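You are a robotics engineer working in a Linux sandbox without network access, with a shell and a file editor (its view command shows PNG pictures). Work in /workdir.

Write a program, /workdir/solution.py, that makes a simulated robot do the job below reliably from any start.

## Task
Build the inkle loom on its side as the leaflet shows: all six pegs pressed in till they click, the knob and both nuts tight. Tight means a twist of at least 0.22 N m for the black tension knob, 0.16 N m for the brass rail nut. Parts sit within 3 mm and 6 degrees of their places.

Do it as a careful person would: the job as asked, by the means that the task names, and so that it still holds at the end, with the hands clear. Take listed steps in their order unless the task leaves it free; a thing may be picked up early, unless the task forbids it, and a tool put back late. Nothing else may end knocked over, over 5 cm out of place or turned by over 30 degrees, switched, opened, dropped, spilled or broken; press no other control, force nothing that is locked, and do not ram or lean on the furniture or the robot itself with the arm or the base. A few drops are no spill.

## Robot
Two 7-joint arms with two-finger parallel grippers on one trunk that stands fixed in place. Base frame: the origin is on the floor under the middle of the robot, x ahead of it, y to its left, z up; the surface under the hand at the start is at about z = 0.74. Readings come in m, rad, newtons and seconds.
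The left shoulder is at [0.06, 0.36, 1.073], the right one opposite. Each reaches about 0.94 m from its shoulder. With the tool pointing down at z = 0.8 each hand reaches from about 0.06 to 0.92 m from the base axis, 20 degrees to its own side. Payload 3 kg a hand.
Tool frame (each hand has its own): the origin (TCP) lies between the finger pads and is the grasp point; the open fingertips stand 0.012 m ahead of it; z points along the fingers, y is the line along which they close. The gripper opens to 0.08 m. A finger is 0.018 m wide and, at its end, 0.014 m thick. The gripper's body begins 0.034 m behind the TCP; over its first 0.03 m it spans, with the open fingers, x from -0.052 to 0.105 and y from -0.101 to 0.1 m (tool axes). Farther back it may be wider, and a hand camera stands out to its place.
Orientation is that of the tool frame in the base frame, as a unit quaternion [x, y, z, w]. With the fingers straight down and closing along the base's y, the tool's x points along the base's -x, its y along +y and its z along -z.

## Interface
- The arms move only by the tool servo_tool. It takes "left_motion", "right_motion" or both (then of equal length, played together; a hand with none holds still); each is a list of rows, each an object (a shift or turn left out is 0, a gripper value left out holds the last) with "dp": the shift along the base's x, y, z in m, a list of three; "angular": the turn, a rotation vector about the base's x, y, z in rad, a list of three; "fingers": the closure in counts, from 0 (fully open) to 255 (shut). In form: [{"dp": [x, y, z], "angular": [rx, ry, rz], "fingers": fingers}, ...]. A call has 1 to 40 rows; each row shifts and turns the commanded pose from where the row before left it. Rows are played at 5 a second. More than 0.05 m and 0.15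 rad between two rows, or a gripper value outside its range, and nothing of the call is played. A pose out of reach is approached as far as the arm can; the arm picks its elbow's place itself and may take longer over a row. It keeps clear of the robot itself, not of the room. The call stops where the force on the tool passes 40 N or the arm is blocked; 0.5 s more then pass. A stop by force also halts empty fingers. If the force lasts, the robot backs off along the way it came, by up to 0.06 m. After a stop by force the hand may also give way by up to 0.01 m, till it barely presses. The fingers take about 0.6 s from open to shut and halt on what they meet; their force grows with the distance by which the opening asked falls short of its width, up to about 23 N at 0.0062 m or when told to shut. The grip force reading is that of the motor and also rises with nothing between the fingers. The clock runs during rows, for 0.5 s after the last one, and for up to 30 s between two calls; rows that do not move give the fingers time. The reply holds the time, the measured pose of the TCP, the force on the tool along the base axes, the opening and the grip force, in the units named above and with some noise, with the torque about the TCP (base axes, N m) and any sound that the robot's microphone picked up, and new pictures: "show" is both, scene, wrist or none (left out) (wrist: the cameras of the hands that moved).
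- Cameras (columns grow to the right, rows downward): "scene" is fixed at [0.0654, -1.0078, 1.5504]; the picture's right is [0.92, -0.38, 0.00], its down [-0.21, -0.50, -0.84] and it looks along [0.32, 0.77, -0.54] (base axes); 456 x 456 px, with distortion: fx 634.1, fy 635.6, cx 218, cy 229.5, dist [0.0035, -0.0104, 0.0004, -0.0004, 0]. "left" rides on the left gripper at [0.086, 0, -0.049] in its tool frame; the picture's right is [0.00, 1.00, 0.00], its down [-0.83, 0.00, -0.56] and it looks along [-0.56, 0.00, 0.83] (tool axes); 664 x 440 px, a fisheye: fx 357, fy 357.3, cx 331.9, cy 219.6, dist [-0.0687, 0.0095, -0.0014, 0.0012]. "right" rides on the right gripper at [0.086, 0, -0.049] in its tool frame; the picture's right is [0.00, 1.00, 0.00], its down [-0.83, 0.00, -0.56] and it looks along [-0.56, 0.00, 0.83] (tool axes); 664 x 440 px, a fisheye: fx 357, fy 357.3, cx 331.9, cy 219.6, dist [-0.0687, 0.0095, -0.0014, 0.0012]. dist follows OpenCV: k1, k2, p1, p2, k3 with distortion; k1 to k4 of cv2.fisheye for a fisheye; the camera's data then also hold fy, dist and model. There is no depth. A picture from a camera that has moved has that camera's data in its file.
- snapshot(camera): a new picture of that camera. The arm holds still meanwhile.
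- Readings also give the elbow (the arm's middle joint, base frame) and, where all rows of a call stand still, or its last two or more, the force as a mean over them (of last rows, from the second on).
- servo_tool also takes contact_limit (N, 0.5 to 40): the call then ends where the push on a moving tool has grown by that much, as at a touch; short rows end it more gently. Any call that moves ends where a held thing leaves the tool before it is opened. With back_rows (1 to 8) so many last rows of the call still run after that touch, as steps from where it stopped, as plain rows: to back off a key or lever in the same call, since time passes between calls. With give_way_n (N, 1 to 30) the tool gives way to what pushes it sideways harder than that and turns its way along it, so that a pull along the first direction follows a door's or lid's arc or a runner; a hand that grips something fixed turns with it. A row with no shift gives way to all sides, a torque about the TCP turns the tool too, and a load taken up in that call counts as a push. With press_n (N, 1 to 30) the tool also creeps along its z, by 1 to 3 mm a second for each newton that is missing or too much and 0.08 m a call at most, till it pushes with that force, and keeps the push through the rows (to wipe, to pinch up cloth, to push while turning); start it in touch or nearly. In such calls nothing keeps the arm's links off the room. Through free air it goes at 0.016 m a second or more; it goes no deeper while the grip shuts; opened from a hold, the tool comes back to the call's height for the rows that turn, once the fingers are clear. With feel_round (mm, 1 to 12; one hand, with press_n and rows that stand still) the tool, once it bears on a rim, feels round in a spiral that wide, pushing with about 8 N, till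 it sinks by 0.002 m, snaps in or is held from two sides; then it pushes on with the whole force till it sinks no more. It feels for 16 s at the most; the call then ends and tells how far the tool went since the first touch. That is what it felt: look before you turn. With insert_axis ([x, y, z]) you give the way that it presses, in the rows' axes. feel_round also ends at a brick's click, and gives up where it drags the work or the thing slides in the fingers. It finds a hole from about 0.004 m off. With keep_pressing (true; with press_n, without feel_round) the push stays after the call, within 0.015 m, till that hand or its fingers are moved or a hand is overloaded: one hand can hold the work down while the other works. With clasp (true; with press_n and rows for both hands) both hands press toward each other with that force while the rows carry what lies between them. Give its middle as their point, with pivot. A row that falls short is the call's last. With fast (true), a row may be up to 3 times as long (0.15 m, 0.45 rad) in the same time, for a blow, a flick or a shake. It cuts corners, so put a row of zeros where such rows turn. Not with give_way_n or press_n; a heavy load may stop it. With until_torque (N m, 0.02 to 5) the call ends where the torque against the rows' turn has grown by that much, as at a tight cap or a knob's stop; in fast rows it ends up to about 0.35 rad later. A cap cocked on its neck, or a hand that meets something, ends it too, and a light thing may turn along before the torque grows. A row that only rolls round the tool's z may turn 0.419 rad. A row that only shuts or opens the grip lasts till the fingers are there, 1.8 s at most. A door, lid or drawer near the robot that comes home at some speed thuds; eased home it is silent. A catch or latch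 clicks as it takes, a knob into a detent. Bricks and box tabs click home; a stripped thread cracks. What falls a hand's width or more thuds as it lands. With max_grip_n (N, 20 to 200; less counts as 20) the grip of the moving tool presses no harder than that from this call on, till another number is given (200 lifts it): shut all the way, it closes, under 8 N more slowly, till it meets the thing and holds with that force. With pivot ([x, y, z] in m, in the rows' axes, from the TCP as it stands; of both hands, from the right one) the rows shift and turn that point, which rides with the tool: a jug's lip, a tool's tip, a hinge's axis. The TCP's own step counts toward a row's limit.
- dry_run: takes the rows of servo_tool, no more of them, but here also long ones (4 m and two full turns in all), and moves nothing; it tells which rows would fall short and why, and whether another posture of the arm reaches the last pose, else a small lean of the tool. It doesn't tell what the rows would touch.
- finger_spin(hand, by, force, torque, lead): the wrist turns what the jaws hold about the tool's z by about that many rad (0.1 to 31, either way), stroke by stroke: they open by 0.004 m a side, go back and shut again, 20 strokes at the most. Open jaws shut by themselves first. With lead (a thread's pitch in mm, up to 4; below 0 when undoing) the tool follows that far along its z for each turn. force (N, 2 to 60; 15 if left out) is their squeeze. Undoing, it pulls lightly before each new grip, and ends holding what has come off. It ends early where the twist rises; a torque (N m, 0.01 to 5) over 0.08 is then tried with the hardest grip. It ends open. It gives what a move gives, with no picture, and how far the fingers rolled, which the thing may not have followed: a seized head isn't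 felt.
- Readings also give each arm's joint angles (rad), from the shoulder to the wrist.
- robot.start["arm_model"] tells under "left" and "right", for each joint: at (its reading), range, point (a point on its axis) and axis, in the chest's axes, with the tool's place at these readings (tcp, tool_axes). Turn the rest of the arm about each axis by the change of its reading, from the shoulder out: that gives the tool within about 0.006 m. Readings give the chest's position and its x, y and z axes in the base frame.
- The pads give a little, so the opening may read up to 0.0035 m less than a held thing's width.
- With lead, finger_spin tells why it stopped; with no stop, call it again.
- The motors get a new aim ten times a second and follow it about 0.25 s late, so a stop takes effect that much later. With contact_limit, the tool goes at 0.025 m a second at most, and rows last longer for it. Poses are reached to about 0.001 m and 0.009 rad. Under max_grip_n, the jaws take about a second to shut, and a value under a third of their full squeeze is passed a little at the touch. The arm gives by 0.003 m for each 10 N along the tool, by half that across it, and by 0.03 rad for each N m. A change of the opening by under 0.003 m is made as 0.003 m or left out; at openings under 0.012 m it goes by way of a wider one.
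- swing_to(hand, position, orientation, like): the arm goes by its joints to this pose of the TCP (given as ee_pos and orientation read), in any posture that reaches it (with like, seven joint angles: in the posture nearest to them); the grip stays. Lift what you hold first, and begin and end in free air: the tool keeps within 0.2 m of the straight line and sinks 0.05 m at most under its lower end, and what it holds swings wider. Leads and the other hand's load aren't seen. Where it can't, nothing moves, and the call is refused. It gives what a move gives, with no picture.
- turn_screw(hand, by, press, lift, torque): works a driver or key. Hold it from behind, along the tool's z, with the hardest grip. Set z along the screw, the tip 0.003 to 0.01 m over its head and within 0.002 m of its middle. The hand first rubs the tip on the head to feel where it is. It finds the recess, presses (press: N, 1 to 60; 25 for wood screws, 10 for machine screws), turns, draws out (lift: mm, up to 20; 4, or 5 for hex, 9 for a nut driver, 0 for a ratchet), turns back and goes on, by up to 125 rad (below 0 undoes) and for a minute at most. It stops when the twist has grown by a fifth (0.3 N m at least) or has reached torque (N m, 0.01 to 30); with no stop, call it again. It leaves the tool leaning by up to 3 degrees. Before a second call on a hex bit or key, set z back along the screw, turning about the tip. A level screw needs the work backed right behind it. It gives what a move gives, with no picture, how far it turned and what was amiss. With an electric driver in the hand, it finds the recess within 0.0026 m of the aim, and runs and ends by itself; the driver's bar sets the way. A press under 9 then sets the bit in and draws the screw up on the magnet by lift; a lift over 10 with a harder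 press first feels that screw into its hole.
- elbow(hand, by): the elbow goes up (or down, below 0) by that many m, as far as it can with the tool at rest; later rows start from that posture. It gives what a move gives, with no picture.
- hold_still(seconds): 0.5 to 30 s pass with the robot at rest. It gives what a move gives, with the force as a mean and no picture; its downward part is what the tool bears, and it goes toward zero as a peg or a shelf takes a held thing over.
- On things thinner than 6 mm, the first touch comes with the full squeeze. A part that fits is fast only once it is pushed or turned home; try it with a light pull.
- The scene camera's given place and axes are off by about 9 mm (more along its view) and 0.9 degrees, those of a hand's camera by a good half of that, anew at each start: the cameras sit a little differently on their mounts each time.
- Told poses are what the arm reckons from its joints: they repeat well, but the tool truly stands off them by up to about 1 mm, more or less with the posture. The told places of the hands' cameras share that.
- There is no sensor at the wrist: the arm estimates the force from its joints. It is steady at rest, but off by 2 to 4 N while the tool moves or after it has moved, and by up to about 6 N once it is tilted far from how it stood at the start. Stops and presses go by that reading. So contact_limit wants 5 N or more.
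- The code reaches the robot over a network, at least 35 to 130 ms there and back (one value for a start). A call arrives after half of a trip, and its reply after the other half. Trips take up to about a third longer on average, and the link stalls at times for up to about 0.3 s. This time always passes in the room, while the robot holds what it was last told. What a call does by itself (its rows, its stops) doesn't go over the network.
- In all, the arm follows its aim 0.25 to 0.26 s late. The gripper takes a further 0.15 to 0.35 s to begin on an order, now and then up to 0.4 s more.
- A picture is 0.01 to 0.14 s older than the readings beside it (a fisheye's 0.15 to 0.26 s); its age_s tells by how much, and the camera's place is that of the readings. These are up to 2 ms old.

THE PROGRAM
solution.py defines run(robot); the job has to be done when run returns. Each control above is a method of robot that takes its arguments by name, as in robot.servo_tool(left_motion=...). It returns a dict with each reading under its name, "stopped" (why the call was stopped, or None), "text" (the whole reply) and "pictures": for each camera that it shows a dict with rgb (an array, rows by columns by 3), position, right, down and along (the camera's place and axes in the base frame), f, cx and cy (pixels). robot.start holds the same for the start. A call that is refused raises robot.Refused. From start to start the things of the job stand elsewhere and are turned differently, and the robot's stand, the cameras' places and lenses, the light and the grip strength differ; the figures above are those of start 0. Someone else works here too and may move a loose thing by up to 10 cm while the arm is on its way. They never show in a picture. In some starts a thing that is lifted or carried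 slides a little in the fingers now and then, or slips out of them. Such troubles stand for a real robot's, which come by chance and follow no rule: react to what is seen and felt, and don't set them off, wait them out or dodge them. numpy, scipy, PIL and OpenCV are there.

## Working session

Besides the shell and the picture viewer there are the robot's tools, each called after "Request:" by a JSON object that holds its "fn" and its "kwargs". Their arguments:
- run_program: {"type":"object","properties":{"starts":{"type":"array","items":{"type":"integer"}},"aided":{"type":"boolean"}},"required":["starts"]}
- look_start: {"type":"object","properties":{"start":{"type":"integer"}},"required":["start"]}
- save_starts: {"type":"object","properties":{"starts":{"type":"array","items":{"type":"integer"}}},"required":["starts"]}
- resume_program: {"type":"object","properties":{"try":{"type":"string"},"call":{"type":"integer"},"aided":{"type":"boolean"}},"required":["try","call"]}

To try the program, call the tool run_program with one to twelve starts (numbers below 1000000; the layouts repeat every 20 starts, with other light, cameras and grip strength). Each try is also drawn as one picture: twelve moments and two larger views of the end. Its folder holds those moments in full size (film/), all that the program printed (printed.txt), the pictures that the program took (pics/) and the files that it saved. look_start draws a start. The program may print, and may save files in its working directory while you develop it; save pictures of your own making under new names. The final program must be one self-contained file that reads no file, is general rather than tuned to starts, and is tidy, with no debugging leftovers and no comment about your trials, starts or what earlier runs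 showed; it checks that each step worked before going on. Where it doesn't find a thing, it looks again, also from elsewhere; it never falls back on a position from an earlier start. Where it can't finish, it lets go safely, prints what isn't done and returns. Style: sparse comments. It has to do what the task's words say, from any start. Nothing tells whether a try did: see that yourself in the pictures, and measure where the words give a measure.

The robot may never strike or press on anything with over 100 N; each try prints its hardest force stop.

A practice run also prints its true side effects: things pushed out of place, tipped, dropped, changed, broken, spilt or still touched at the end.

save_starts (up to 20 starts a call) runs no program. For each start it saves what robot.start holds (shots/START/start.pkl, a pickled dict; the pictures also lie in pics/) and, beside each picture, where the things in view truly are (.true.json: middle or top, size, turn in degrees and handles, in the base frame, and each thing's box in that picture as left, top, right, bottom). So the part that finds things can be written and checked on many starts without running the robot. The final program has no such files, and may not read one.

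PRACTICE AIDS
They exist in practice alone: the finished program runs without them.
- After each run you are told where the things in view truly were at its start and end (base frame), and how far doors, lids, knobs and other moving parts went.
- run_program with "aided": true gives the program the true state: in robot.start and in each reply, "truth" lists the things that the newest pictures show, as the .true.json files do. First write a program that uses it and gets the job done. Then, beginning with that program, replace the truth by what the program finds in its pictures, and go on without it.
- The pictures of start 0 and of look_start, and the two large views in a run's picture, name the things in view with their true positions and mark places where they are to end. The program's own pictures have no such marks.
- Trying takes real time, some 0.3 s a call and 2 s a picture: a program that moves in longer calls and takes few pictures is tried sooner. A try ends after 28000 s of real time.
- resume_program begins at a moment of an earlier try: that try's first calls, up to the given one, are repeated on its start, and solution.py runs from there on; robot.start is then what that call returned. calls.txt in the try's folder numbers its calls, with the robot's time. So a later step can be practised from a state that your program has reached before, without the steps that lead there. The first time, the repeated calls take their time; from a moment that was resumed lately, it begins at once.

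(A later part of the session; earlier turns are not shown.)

Request:
{"fn": "run_program", "kwargs": {"starts": [9,12,15,24,27,31,22,23,26,28,30,34], "aided": true}}

```text
start 9: the program ran to its end; ended at 1605 s after 975 calls; force stops 0; side effects: none; picture: runs/027_start9/film.png
truly, at the start (base frame, m): loom frame middle [0.542, -0.087, 0.812], turned 81.0 degrees; steel loom washer middle [0.436, -0.326, 0.758], turned -89.0 degrees; dark tension sleeve middle [0.579, -0.423, 0.785], turned -97.0 degrees; dark side rail middle [0.376, 0.192, 0.759], turned -88.0 degrees; warp peg middle [0.437, 0.249, 0.801], turned -89.0 degrees; warp peg middle [0.438, 0.194, 0.801], turned -89.0 degrees; warp peg middle [0.497, 0.25, 0.801], turned -89.0 degrees; warp peg middle [0.498, 0.195, 0.801], turned -89.0 degrees; warp peg middle [0.557, 0.251, 0.801], turned -89.0 degrees; warp peg middle [0.558, 0.196, 0.801], turned -89.0 degrees; black tension knob middle [0.472, -0.467, 0.748], turned 18.0 degrees; brass rail nut middle [0.481, -0.351, 0.758], turned -13.0 degrees; brass rail nut middle [0.547, -0.368, 0.758], turned -83.0 degrees; green project board middle [0.492, -0.075, 0.748], turned -89.0 degrees; warp peg holder middle [0.498, 0.222, 0.759], turned -89.0 degrees; loom leaflet middle [0.837, -0.067, 0.873], turned -73.0 degrees
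truly, at the end (base frame, m): loom frame middle [0.543, -0.095, 0.812], turned 76.0 degrees; steel loom washer middle [0.472, -0.207, 0.77], turned -96.0 degrees; dark tension sleeve middle [0.471, -0.206, 0.807], turned -105.0 degrees; dark side rail middle [0.612, -0.113, 0.855], turned -104.0 degrees; warp peg middle [0.524, -0.127, 0.803], turned -95.0 degrees; warp peg middle [0.565, 0.033, 0.803], turned -94.0 degrees; warp peg middle [0.628, -0.05, 0.803], turned -124.0 degrees; warp peg middle [0.504, 0.049, 0.803], turned -95.0 degrees; warp peg middle [0.463, -0.111, 0.803], turned -110.0 degrees; brass rail nut middle [0.573, -0.268, 0.869], turned -42.0 degrees; brass rail nut middle [0.651, 0.042, 0.869], turned -111.0 degrees; swift arm middle [0.58, 0.642, 0.748], turned -90.0 degrees; swift knob middle [0.69, 0.567, 0.757], turned -90.0 degrees; brass collar middle [0.69, 0.637, 0.746], turned -90.0 degrees; white glide washer middle [0.69, 0.717, 0.755], turned -90.0 degrees; washer rest middle [0.69, 0.717, 0.746], turned -90.0 degrees
Trying again, as the knob is not where it was.
Trying again, as the knob slipped out of the fingers.
The loom is built.

start 12: the program ran to its end; ended at 1517 s after 908 calls; force stops 1, the hardest at 40 N; side effects: none; picture: runs/027_start12/film.png
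truly, at the start (base frame, m): loom frame middle [0.555, -0.054, 0.812], turned 95.0 degrees; steel loom washer middle [0.425, -0.273, 0.758], turned -90.0 degrees; dark tension sleeve middle [0.63, -0.354, 0.785], turned -112.0 degrees; dark side rail middle [0.308, 0.172, 0.752], turned -89.0 degrees; warp peg middle [0.435, 0.302, 0.801], turned -90.0 degrees; warp peg middle [0.435, 0.247, 0.801], turned -90.0 degrees; warp peg middle [0.495, 0.302, 0.801], turned -90.0 degrees; warp peg middle [0.495, 0.247, 0.801], turned -90.0 degrees; warp peg middle [0.555, 0.302, 0.801], turned -90.0 degrees; warp peg middle [0.555, 0.247, 0.801], turned -90.0 degrees; black tension knob middle [0.495, -0.273, 0.758], turned -90.0 degrees; brass rail nut middle [0.567, -0.323, 0.758], turned 81.0 degrees; brass rail nut middle [0.42, -0.319, 0.758], turned -96.0 degrees; warp peg holder middle [0.495, 0.274, 0.759], turned -90.0 degrees; loom leaflet middle [0.837, -0.027, 0.873], turned -92.0 degrees; green project board middle [0.485, -0.023, 0.748], turned -90.0 degrees
truly, at the end (base frame, m): loom frame middle [0.55, -0.056, 0.812], turned 91.0 degrees; steel loom washer middle [0.511, -0.182, 0.77], turned -104.0 degrees; dark tension sleeve middle [0.51, -0.181, 0.807], turned -115.0 degrees; dark side rail middle [0.621, -0.055, 0.855], turned -89.0 degrees; warp peg middle [0.62, 0.011, 0.803], turned -123.0 degrees; warp peg middle [0.622, -0.089, 0.803], turned -94.0 degrees; warp peg middle [0.536, 0.074, 0.803], turned -94.0 degrees; warp peg middle [0.54, -0.091, 0.803], turned -94.0 degrees; warp peg middle [0.473, 0.073, 0.803], turned -93.0 degrees; warp peg middle [0.477, -0.092, 0.803], turned -94.0 degrees; black tension knob middle [0.511, -0.182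, 0.85], turned -117.0 degrees; brass rail nut middle [0.618, 0.106, 0.869], turned 62.0 degrees; brass rail nut middle [0.624, -0.214, 0.869], turned -77.0 degrees; swift arm middle [0.58, 0.692, 0.748], turned -90.0 degrees; swift knob middle [0.69, 0.617, 0.757], turned -90.0 degrees; brass collar middle [0.69, 0.687, 0.746], turned -90.0 degrees
Trying again, as the washer slipped out of the fingers.
Trying again, as the nut slipped out of the fingers.
The loom is built.

start 15: the program ran to its end; ended at 1685 s after 977 calls; force stops 0; side effects: none; picture: runs/027_start15/film.png
truly, at the start (base frame, m): loom frame middle [0.475, 0.066, 0.812], turned -89.0 degrees; steel loom washer middle [0.385, -0.186, 0.758], turned -89.0 degrees; dark tension sleeve middle [0.352, 0.055, 0.785], turned 93.0 degrees; dark side rail middle [0.288, 0.103, 0.763], turned -92.0 degrees; warp peg middle [0.382, 0.389, 0.801], turned -89.0 degrees; warp peg middle [0.383, 0.334, 0.801], turned -89.0 degrees; warp peg middle [0.442, 0.39, 0.801], turned -89.0 degrees; warp peg middle [0.443, 0.335, 0.801], turned -89.0 degrees; warp peg middle [0.502, 0.392, 0.801], turned -89.0 degrees; warp peg middle [0.503, 0.337, 0.801], turned -89.0 degrees; black tension knob middle [0.483, -0.244, 0.758], turned 156.0 degrees; brass rail nut middle [0.48, -0.298, 0.758], turned -76.0 degrees; brass rail nut middle [0.54, -0.286, 0.758], turned 102.0 degrees; warp peg holder middle [0.442, 0.363, 0.759], turned -89.0 degrees; green project board middle [0.439, 0.065, 0.748], turned -89.0 degrees; loom leaflet middle [0.741, -0.029, 0.873], turned -92.0 degrees
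truly, at the end (base frame, m): loom frame middle [0.458, 0.068, 0.812], turned -94.0 degrees; steel loom washer middle [0.509, 0.19, 0.77], turned -79.0 degrees; dark tension sleeve middle [0.509, 0.189, 0.807], turned 88.0 degrees; dark side rail middle [0.388, 0.073, 0.855], turned -94.0 degrees; warp peg middle [0.534, 0.098, 0.803], turned -93.0 degrees; warp peg middle [0.524, -0.067, 0.803], turned -67.0 degrees; warp peg middle [0.472, 0.102, 0.803], turned -94.0 degrees; warp peg middle [0.461, -0.063, 0.803], turned -93.0 degrees; warp peg middle [0.39, 0.107, 0.803], turned -110.0 degrees; warp peg middle [0.383, 0.007, 0.803], turned -95.0 degrees; black tension knob middle [0.508, 0.19, 0.85], turned 124.0 degrees; brass rail nut middle [0.378, -0.088, 0.869], turned -101.0 degrees; warp peg holder middle [0.442, 0.363, 0.759], turned -89.0 degrees
Trying again, as the rail slipped out of the fingers.
Trying again, as the nut is not where it was.
The loom is built.

start 24: the program ran to its end; ended at 1588 s after 915 calls; force stops 0; side effects: none; picture: runs/027_start24/film.png
truly, at the start (base frame, m): loom frame middle [0.571, 0.127, 0.812], turned -90.0 degrees; steel loom washer middle [0.475, -0.123, 0.758], turned -90.0 degrees; dark tension sleeve middle [0.482, -0.287, 0.754], turned 179.0 degrees; dark side rail middle [0.385, -0.001, 0.762], turned 80.0 degrees; warp peg middle [0.485, 0.452, 0.801], turned -90.0 degrees; warp peg middle [0.485, 0.397, 0.801], turned -90.0 degrees; warp peg middle [0.545, 0.452, 0.801], turned -90.0 degrees; warp peg middle [0.545, 0.397, 0.801], turned -90.0 degrees; warp peg middle [0.605, 0.452, 0.801], turned -90.0 degrees; warp peg middle [0.605, 0.397, 0.801], turned -90.0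 degrees; black tension knob middle [0.654, -0.212, 0.758], turned 119.0 degrees; brass rail nut middle [0.676, -0.147, 0.758], turned 100.0 degrees; brass rail nut middle [0.541, -0.157, 0.758], turned 88.0 degrees; green project board middle [0.535, 0.127, 0.748], turned -90.0 degrees; loom leaflet middle [0.888, 0.129, 0.873], turned -92.0 degrees
truly, at the end (base frame, m): loom frame middle [0.561, 0.131, 0.812], turned -93.0 degrees; steel loom washer middle [0.611, 0.253, 0.77], turned -93.0 degrees; dark tension sleeve middle [0.61, 0.254, 0.807], turned 1.0 degrees; dark side rail middle [0.491, 0.136, 0.855], turned 87.0 degrees; warp peg middle [0.637, 0.162, 0.804], turned -93.0 degrees; warp peg middle [0.628, -0.003, 0.803], turned -93.0 degrees; warp peg middle [0.565, 0.001, 0.803], turned -93.0 degrees; warp peg middle [0.574, 0.166, 0.803], turned -93.0 degrees; black tension knob middle [0.61, 0.254, 0.85], turned 92.0 degrees; brass rail nut middle [0.481, -0.024, 0.869], turned 75.0 degrees; brass rail nut middle [0.499, 0.295, 0.869], turned 94.0 degrees; warp peg holder middle [0.545, 0.425, 0.759], turned -90.0 degrees
The loom is built.

start 27: the program ran to its end; ended at 1568 s after 889 calls; force stops 0; side effects: none; picture: runs/027_start27/film.png
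truly, at the start (base frame, m): loom frame middle [0.462, 0.067, 0.812], turned -91.0 degrees; steel loom washer middle [0.362, -0.181, 0.758], turned -91.0 degrees; dark tension sleeve middle [0.558, -0.207, 0.785], turned 148.0 degrees; dark side rail middle [0.296, 0.07, 0.763], turned -91.0 degrees; warp peg middle [0.382, 0.394, 0.801], turned -91.0 degrees; warp peg middle [0.381, 0.339, 0.801], turned -91.0 degrees; warp peg middle [0.442, 0.393, 0.801], turned -91.0 degrees; warp peg middle [0.441, 0.338, 0.801], turned -91.0 degrees; warp peg middle [0.502, 0.392, 0.801], turned -91.0 degrees; warp peg middle [0.501, 0.337, 0.801], turned -91.0 degrees; black tension knob middle [0.486, -0.183, 0.758], turned -71.0 degrees; brass rail nut middle [0.569, -0.151, 0.758], turned -87.0 degrees; brass rail nut middle [0.418, -0.318, 0.748], turned 56.0 degrees; warp peg holder middle [0.441, 0.365, 0.759], turned -91.0 degrees; loom leaflet middle [0.738, 0.002, 0.873], turned -97.0 degrees; swift knob middle [0.64, 0.717, 0.757], turned -90.0 degrees
truly, at the end (base frame, m): loom frame middle [0.449, 0.073, 0.812], turned -92.0 degrees; steel loom washer middle [0.495, 0.196, 0.77], turned -92.0 degrees; dark tension sleeve middle [0.495, 0.195, 0.807], turned 147.0 degrees; dark side rail middle [0.378, 0.076, 0.855], turned -92.0 degrees; warp peg middle [0.524, 0.105, 0.803], turned -93.0 degrees; warp peg middle [0.518, -0.06, 0.803], turned -121.0 degrees; warp peg middle [0.375, 0.01, 0.803], turned -77.0 degrees; warp peg middle [0.455, -0.058, 0.802], turned -92.0 degrees; warp peg middle [0.379, 0.11, 0.803], turned -92.0 degrees; warp peg middle [0.461, 0.107, 0.803], turned -92.0 degrees; black tension knob middle [0.496, 0.196, 0.85], turned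 -50.0 degrees; brass rail nut middle [0.384, 0.235, 0.869], turned -108.0 degrees; brass rail nut middle [0.372, -0.084, 0.869], turned 35.0 degrees; swift arm middle [0.53, 0.792, 0.748], turned -90.0 degrees; warp peg holder middle [0.441, 0.365, 0.759], turned -91.0 degrees
Trying again, as the washer slipped out of the fingers.
The loom is built.

start 31: the program ran to its end; ended at 1877 s after 1076 calls; force stops 0; side effects: none; picture: runs/027_start31/film.png
truly, at the start (base frame, m): loom frame middle [0.492, -0.076, 0.812], turned -87.0 degrees; steel loom washer middle [0.425, -0.323, 0.758], turned -90.0 degrees; dark tension sleeve middle [0.626, -0.165, 0.785], turned -106.0 degrees; dark side rail middle [0.315, -0.023, 0.754], turned -90.0 degrees; warp peg middle [0.435, 0.252, 0.801], turned -90.0 degrees; warp peg middle [0.435, 0.197, 0.801], turned -90.0 degrees; warp peg middle [0.495, 0.252, 0.801], turned -90.0 degrees; warp peg middle [0.495, 0.197, 0.801], turned -90.0 degrees; warp peg middle [0.555, 0.252, 0.801], turned -90.0 degrees; warp peg middle [0.555, 0.197, 0.801], turned -90.0 degrees; black tension knob middle [0.468, -0.458, 0.75], turned 4.0 degrees; brass rail nut middle [0.522, -0.346, 0.758], turned -164.0 degrees; brass rail nut middle [0.607, -0.415, 0.758], turned -155.0 degrees; warp peg holder middle [0.495, 0.225, 0.759], turned -90.0 degrees; green project board middle [0.485, -0.073, 0.748], turned -90.0 degrees; loom leaflet middle [0.797, -0.109, 0.873], turned -91.0 degrees
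truly, at the end (base frame, m): loom frame middle [0.487, -0.081, 0.812], turned -89.0 degrees; steel loom washer middle [0.527, 0.046, 0.77], turned -92.0 degrees; dark tension sleeve middle [0.525, 0.045, 0.807], turned -107.0 degrees; dark side rail middle [0.415, -0.082, 0.855], turned -89.0 degrees; warp peg middle [0.56, -0.044, 0.803], turned -91.0 degrees; warp peg middle [0.564, -0.209, 0.802], turned -91.0 degrees; warp peg middle [0.497, -0.045, 0.804], turned -91.0 degrees; warp peg middle [0.501, -0.21, 0.803], turned -91.0 degrees; black tension knob middle [0.526, 0.045, 0.85], turned 92.0 degrees; brass rail nut middle [0.419, -0.242, 0.869], turned 175.0 degrees; brass rail nut middle [0.412, 0.078, 0.869], turned -178.0 degrees; swift arm middle [0.58, 0.642, 0.748], turned -90.0 degrees
Trying again, as the knob is not where it was.
The loom is built.

start 22: the program ran to its end; ended at 1633 s after 938 calls; force stops 0; side effects: none; picture: runs/027_start22/film.png
truly, at the start (base frame, m): loom frame middle [0.492, 0.011, 0.812], turned -78.0 degrees; steel loom washer middle [0.375, -0.223, 0.758], turned -90.0 degrees; dark tension sleeve middle [0.396, -0.336, 0.785], turned -175.0 degrees; dark side rail middle [0.272, 0.159, 0.76], turned 95.0 degrees; warp peg middle [0.385, 0.352, 0.801], turned -90.0 degrees; warp peg middle [0.385, 0.297, 0.801], turned -90.0 degrees; warp peg middle [0.445, 0.352, 0.801], turned -90.0 degrees; warp peg middle [0.445, 0.297, 0.801], turned -90.0 degrees; warp peg middle [0.505, 0.352, 0.801], turned -90.0 degrees; warp peg middle [0.505, 0.297, 0.801], turned -90.0 degrees; black tension knob middle [0.558, -0.295, 0.758], turned 124.0 degrees; brass rail nut middle [0.528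, -0.37, 0.752], turned 3.0 degrees; brass rail nut middle [0.563, -0.224, 0.758], turned 22.0 degrees; green project board middle [0.435, 0.027, 0.748], turned -90.0 degrees; warp peg holder middle [0.445, 0.324, 0.759], turned -90.0 degrees; swift knob middle [0.64, 0.667, 0.757], turned -90.0 degrees
truly, at the end (base frame, m): loom frame middle [0.476, 0.015, 0.812], turned -83.0 degrees; steel loom washer middle [0.502, 0.143, 0.77], turned -98.0 degrees; dark tension sleeve middle [0.502, 0.143, 0.807], turned -135.0 degrees; dark side rail middle [0.405, 0.006, 0.855], turned 97.0 degrees; warp peg middle [0.545, 0.059, 0.803], turned -94.0 degrees; warp peg middle [0.566, -0.105, 0.803], turned -94.0 degrees; warp peg middle [0.482, 0.051, 0.803], turned -94.0 degrees; warp peg middle [0.503, -0.113, 0.803], turned -94.0 degrees; warp peg middle [0.401, 0.04, 0.803], turned -109.0 degrees; warp peg middle [0.414, -0.059, 0.803], turned -94.0 degrees; black tension knob middle [0.502, 0.144, 0.85], turned 124.0 degrees; brass rail nut middle [0.426, -0.153, 0.869], turned -102.0 degrees; brass rail nut middle [0.385, 0.164, 0.869], turned -6.0 degrees; swift arm middle [0.53, 0.742, 0.748], turned -90.0 degrees; warp peg holder middle [0.445, 0.324, 0.759], turned -90.0 degrees
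The loom is built.

start 23: the program ran to its end; ended at 1613 s after 971 calls; force stops 0; side effects: none; picture: runs/027_start23/film.png
truly, at the start (base frame, m): loom frame middle [0.468, 0.074, 0.812], turned -88.0 degrees; steel loom washer middle [0.379, -0.178, 0.758], turned -88.0 degrees; dark tension sleeve middle [0.567, -0.288, 0.785], turned -22.0 degrees; dark side rail middle [0.286, 0.138, 0.762], turned -99.0 degrees; warp peg middle [0.373, 0.397, 0.801], turned -88.0 degrees; warp peg middle [0.374, 0.342, 0.801], turned -88.0 degrees; warp peg middle [0.433, 0.399, 0.801], turned -88.0 degrees; warp peg middle [0.434, 0.344, 0.801], turned -88.0 degrees; warp peg middle [0.493, 0.4, 0.801], turned -88.0 degrees; warp peg middle [0.494, 0.345, 0.801], turned -88.0 degrees; black tension knob middle [0.501, -0.197, 0.758], turned -3.0 degrees; brass rail nut middle [0.385, -0.335, 0.748], turned 14.0 degrees; brass rail nut middle [0.397, -0.225, 0.758], turned -45.0 degrees; warp peg holder middle [0.433, 0.371, 0.759], turned -88.0 degrees; loom leaflet middle [0.765, 0.1, 0.873], turned -96.0 degrees; green project board middle [0.432, 0.073, 0.748], turned -88.0 degrees
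truly, at the end (base frame, m): loom frame middle [0.455, 0.078, 0.812], turned -93.0 degrees; dark tension sleeve middle [0.503, 0.201, 0.807], turned 19.0 degrees; dark side rail middle [0.385, 0.083, 0.855], turned -93.0 degrees; warp peg middle [0.531, 0.109, 0.803], turned -93.0 degrees; warp peg middle [0.521, -0.056, 0.803], turned -138.0 degrees; warp peg middle [0.468, 0.113, 0.803], turned -93.0 degrees; warp peg middle [0.458, -0.052, 0.803], turned -94.0 degrees; warp peg middle [0.386, 0.117, 0.804], turned -108.0 degrees; warp peg middle [0.38, 0.018, 0.803], turned -93.0 degrees; black tension knob middle [0.504, 0.201, 0.85], turned -2.0 degrees; brass rail nut middle [0.374, -0.077, 0.869], turned -39.0 degrees; brass rail nut middle [0.393, 0.242, 0.869], turned -34.0 degrees; swift arm middle [0.53, 0.792, 0.748], turned -90.0 degrees; warp peg holder middle [0.434, 0.371, 0.759], turned -88.0 degrees; swift knob middle [0.64, 0.717, 0.757], turned -90.0 degrees; brass collar middle [0.64, 0.787, 0.746], turned -90.0 degrees
The loom is built.

start 26: the program ran to its end; ended at 1438 s after 839 calls; force stops 0; side effects: none; picture: runs/027_start26/film.png
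truly, at the start (base frame, m): loom frame middle [0.468, 0.061, 0.812], turned 91.0 degrees; steel loom washer middle [0.375, -0.173, 0.758], turned -90.0 degrees; dark tension sleeve middle [0.579, -0.223, 0.785], turned 172.0 degrees; dark side rail middle [0.26, 0.058, 0.752], turned -89.0 degrees; warp peg middle [0.385, 0.402, 0.801], turned -90.0 degrees; warp peg middle [0.385, 0.347, 0.801], turned -90.0 degrees; warp peg middle [0.445, 0.402, 0.801], turned -90.0 degrees; warp peg middle [0.445, 0.347, 0.801], turned -90.0 degrees; warp peg middle [0.505, 0.402, 0.801], turned -90.0 degrees; warp peg middle [0.505, 0.347, 0.801], turned -90.0 degrees; black tension knob middle [0.359, -0.237, 0.758], turned 178.0 degrees; brass rail nut middle [0.424, -0.157, 0.758], turned 46.0 degrees; brass rail nut middle [0.355, -0.307, 0.748], turned -63.0 degrees; warp peg holder middle [0.445, 0.374, 0.759], turned -90.0 degrees; green project board middle [0.435, 0.077, 0.748], turned -90.0 degrees; loom leaflet middle [0.777, 0.036, 0.873], turned -94.0 degrees
truly, at the end (base frame, m): loom frame middle [0.471, 0.067, 0.812], turned 86.0 degrees; steel loom washer middle [0.421, -0.053, 0.77], turned -94.0 degrees; dark tension sleeve middle [0.42, -0.054, 0.807], turned 167.0 degrees; dark side rail middle [0.542, 0.063, 0.855], turned -94.0 degrees; warp peg middle [0.458, 0.033, 0.803], turned -76.0 degrees; warp peg middle [0.54, 0.028, 0.803], turned -94.0 degrees; warp peg middle [0.469, 0.198, 0.803], turned -109.0 degrees; warp peg middle [0.547, 0.127, 0.803], turned -95.0 degrees; warp peg middle [0.406, 0.202, 0.803], turned -95.0 degrees; warp peg middle [0.395, 0.038, 0.803], turned -95.0 degrees; black tension knob middle [0.421, -0.054, 0.85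], turned 148.0 degrees; brass rail nut middle [0.531, -0.097, 0.869], turned 23.0 degrees; brass rail nut middle [0.553, 0.222, 0.869], turned -86.0 degrees; warp peg holder middle [0.445, 0.374, 0.759], turned -90.0 degrees
The loom is built.

start 28: the program ran to its end; ended at 1499 s after 868 calls; force stops 0; side effects: none; picture: runs/027_start28/film.png
truly, at the start (base frame, m): loom frame middle [0.462, 0.024, 0.812], turned -91.0 degrees; steel loom washer middle [0.364, -0.225, 0.758], turned -91.0 degrees; dark tension sleeve middle [0.548, -0.272, 0.785], turned 143.0 degrees; dark side rail middle [0.296, 0.026, 0.763], turned -91.0 degrees; warp peg middle [0.379, 0.35, 0.801], turned -91.0 degrees; warp peg middle [0.379, 0.295, 0.801], turned -91.0 degrees; warp peg middle [0.439, 0.35, 0.801], turned -91.0 degrees; warp peg middle [0.439, 0.295, 0.801], turned -91.0 degrees; warp peg middle [0.499, 0.349, 0.801], turned -91.0 degrees; warp peg middle [0.499, 0.294, 0.801], turned -91.0 degrees; black tension knob middle [0.403, -0.285, 0.758], turned 97.0 degrees; brass rail nut middle [0.563, -0.207, 0.758], turned -72.0 degrees; brass rail nut middle [0.517, -0.322, 0.758], turned -142.0 degrees; warp peg holder middle [0.439, 0.322, 0.759], turned -91.0 degrees; green project board middle [0.426, 0.025, 0.748], turned -91.0 degrees; loom leaflet middle [0.745, 0.13, 0.873], turned -89.0 degrees
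truly, at the end (base frame, m): loom frame middle [0.448, 0.032, 0.812], turned -95.0 degrees; dark tension sleeve middle [0.5, 0.152, 0.807], turned 139.0 degrees; dark side rail middle [0.377, 0.039, 0.855], turned -95.0 degrees; warp peg middle [0.524, 0.06, 0.804], turned -94.0 degrees; warp peg middle [0.51, -0.105, 0.803], turned -94.0 degrees; warp peg middle [0.462, 0.065, 0.803], turned -95.0 degrees; warp peg middle [0.447, -0.099, 0.803], turned -65.0 degrees; warp peg middle [0.38, 0.073, 0.804], turned -90.0 degrees; warp peg middle [0.371, -0.027, 0.803], turned -95.0 degrees; black tension knob middle [0.501, 0.152, 0.85], turned 67.0 degrees; brass rail nut middle [0.363, -0.121, 0.869], turned -100.0 degrees; brass rail nut middle [0.391, 0.197, 0.869], turned -167.0 degrees; swift arm middle [0.53, 0.742, 0.748], turned -90.0 degrees; swift knob middle [0.64, 0.667, 0.757], turned -90.0 degrees; brass collar middle [0.64, 0.737, 0.746], turned -90.0 degrees; warp peg holder middle [0.439, 0.322, 0.759], turned -90.0 degrees
The loom is built.

start 30: the program ran to its end; ended at 1452 s after 871 calls; force stops 0; side effects: none; picture: runs/027_start30/film.png
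truly, at the start (base frame, m): loom frame middle [0.532, -0.023, 0.812], turned -102.0 degrees; steel loom washer middle [0.408, -0.278, 0.758], turned -91.0 degrees; dark tension sleeve middle [0.614, -0.334, 0.785], turned 96.0 degrees; dark side rail middle [0.342, -0.027, 0.763], turned -91.0 degrees; warp peg middle [0.427, 0.297, 0.801], turned -91.0 degrees; warp peg middle [0.426, 0.242, 0.801], turned -91.0 degrees; warp peg middle [0.487, 0.296, 0.801], turned -91.0 degrees; warp peg middle [0.486, 0.241, 0.801], turned -91.0 degrees; warp peg middle [0.547, 0.295, 0.801], turned -91.0 degrees; warp peg middle [0.546, 0.24, 0.801], turned -91.0 degrees; black tension knob middle [0.553, -0.264, 0.758], turned 63.0 degrees; brass rail nut middle [0.493, -0.362, 0.758], turned 6.0 degrees; brass rail nut middle [0.556, -0.399, 0.758], turned -14.0 degrees; warp peg holder middle [0.487, 0.268, 0.759], turned -91.0 degrees; loom leaflet middle [0.816, -0.007, 0.873], turned -92.0 degrees; green project board middle [0.472, -0.029, 0.748], turned -91.0 degrees
truly, at the end (base frame, m): loom frame middle [0.528, -0.022, 0.812], turned -106.0 degrees; steel loom washer middle [0.602, 0.087, 0.77], turned -95.0 degrees; dark tension sleeve middle [0.602, 0.087, 0.807], turned 92.0 degrees; dark side rail middle [0.46, -0.003, 0.855], turned -106.0 degrees; warp peg middle [0.609, -0.009, 0.803], turned -94.0 degrees; warp peg middle [0.564, -0.168, 0.803], turned -94.0 degrees; warp peg middle [0.442, -0.066, 0.803], turned -64.0 degrees; warp peg middle [0.503, -0.151, 0.803], turned -94.0 degrees; warp peg middle [0.469, 0.031, 0.803], turned -79.0 degrees; warp peg middle [0.548, 0.008, 0.803], turned -94.0 degrees; black tension knob middle [0.603,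 0.087, 0.85], turned 34.0 degrees; brass rail nut middle [0.503, 0.151, 0.869], turned -17.0 degrees; brass rail nut middle [0.416, -0.157, 0.869], turned -37.0 degrees; swift arm middle [0.58, 0.692, 0.748], turned -90.0 degrees; swift knob middle [0.69, 0.617, 0.757], turned -90.0 degrees; brass collar middle [0.69, 0.687, 0.746], turned -90.0 degrees
The loom is built.

start 34: the program ran to its end; ended at 1589 s after 995 calls; force stops 0; side effects: none; picture: runs/027_start34/film.png
truly, at the start (base frame, m): loom frame middle [0.623, -0.024, 0.812], turned -89.0 degrees; steel loom washer middle [0.533, -0.276, 0.758], turned -89.0 degrees; dark tension sleeve middle [0.718, -0.315, 0.785], turned 39.0 degrees; dark side rail middle [0.419, -0.264, 0.752], turned -89.0 degrees; warp peg middle [0.53, 0.299, 0.801], turned -89.0 degrees; warp peg middle [0.531, 0.244, 0.801], turned -89.0 degrees; warp peg middle [0.59, 0.3, 0.801], turned -89.0 degrees; warp peg middle [0.591, 0.245, 0.801], turned -89.0 degrees; warp peg middle [0.65, 0.301, 0.801], turned -89.0 degrees; warp peg middle [0.651, 0.246, 0.801], turned -89.0 degrees; black tension knob middle [0.649, -0.294, 0.758], turned 103.0 degrees; brass rail nut middle [0.578, -0.37, 0.758], turned -145.0 degrees; brass rail nut middle [0.695, -0.417, 0.752], turned -175.0 degrees; warp peg holder middle [0.591, 0.273, 0.759], turned -89.0 degrees; green project board middle [0.587, -0.025, 0.748], turned -89.0 degrees
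truly, at the end (base frame, m): loom frame middle [0.607, -0.021, 0.812], turned -94.0 degrees; steel loom washer middle [0.659, 0.1, 0.77], turned -95.0 degrees; dark tension sleeve middle [0.658, 0.1, 0.807], turned 33.0 degrees; dark side rail middle [0.537, -0.016, 0.855], turned -94.0 degrees; warp peg middle [0.684, 0.008, 0.802], turned -94.0 degrees; warp peg middle [0.671, -0.156, 0.803], turned -95.0 degrees; warp peg middle [0.621, 0.013, 0.803], turned -66.0 degrees; warp peg middle [0.609, -0.152, 0.803], turned -94.0 degrees; warp peg middle [0.539, 0.019, 0.803], turned -94.0 degrees; warp peg middle [0.532, -0.081, 0.802], turned -110.0 degrees; black tension knob middle [0.659, 0.1, 0.85], turned 73.0 degrees; brass rail nut middle [0.549, 0.144, 0.869], turned -176.0 degrees; swift arm middle [0.68, 0.692, 0.748], turned -90.0 degrees
The loom is built.
```

```bash
cd /workdir; cat build.sh; cat solution.py; wc -l src/*.py; ls runs | tail -15
```

```text
#!/bin/bash
cat /workdir/src/[0-9]_*.py > /workdir/dev/sol.py
import sys; sys.path.insert(0,'/workdir/dev')
from drive import *
def run(robot): drive(robot)
   81 src/1_base.py
  176 src/2_shapes.py
  375 src/3_vision.py
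  171 src/4_arm.py
  105 src/5_cell.py
  186 src/6_bench.py
  512 src/7_job.py
 1606 total
026_start16
026_start2
026_start27
027_start12
027_start15
027_start22
027_start23
027_start24
027_start26
027_start27
027_start28
027_start30
027_start31
027_start34
027_start9
```

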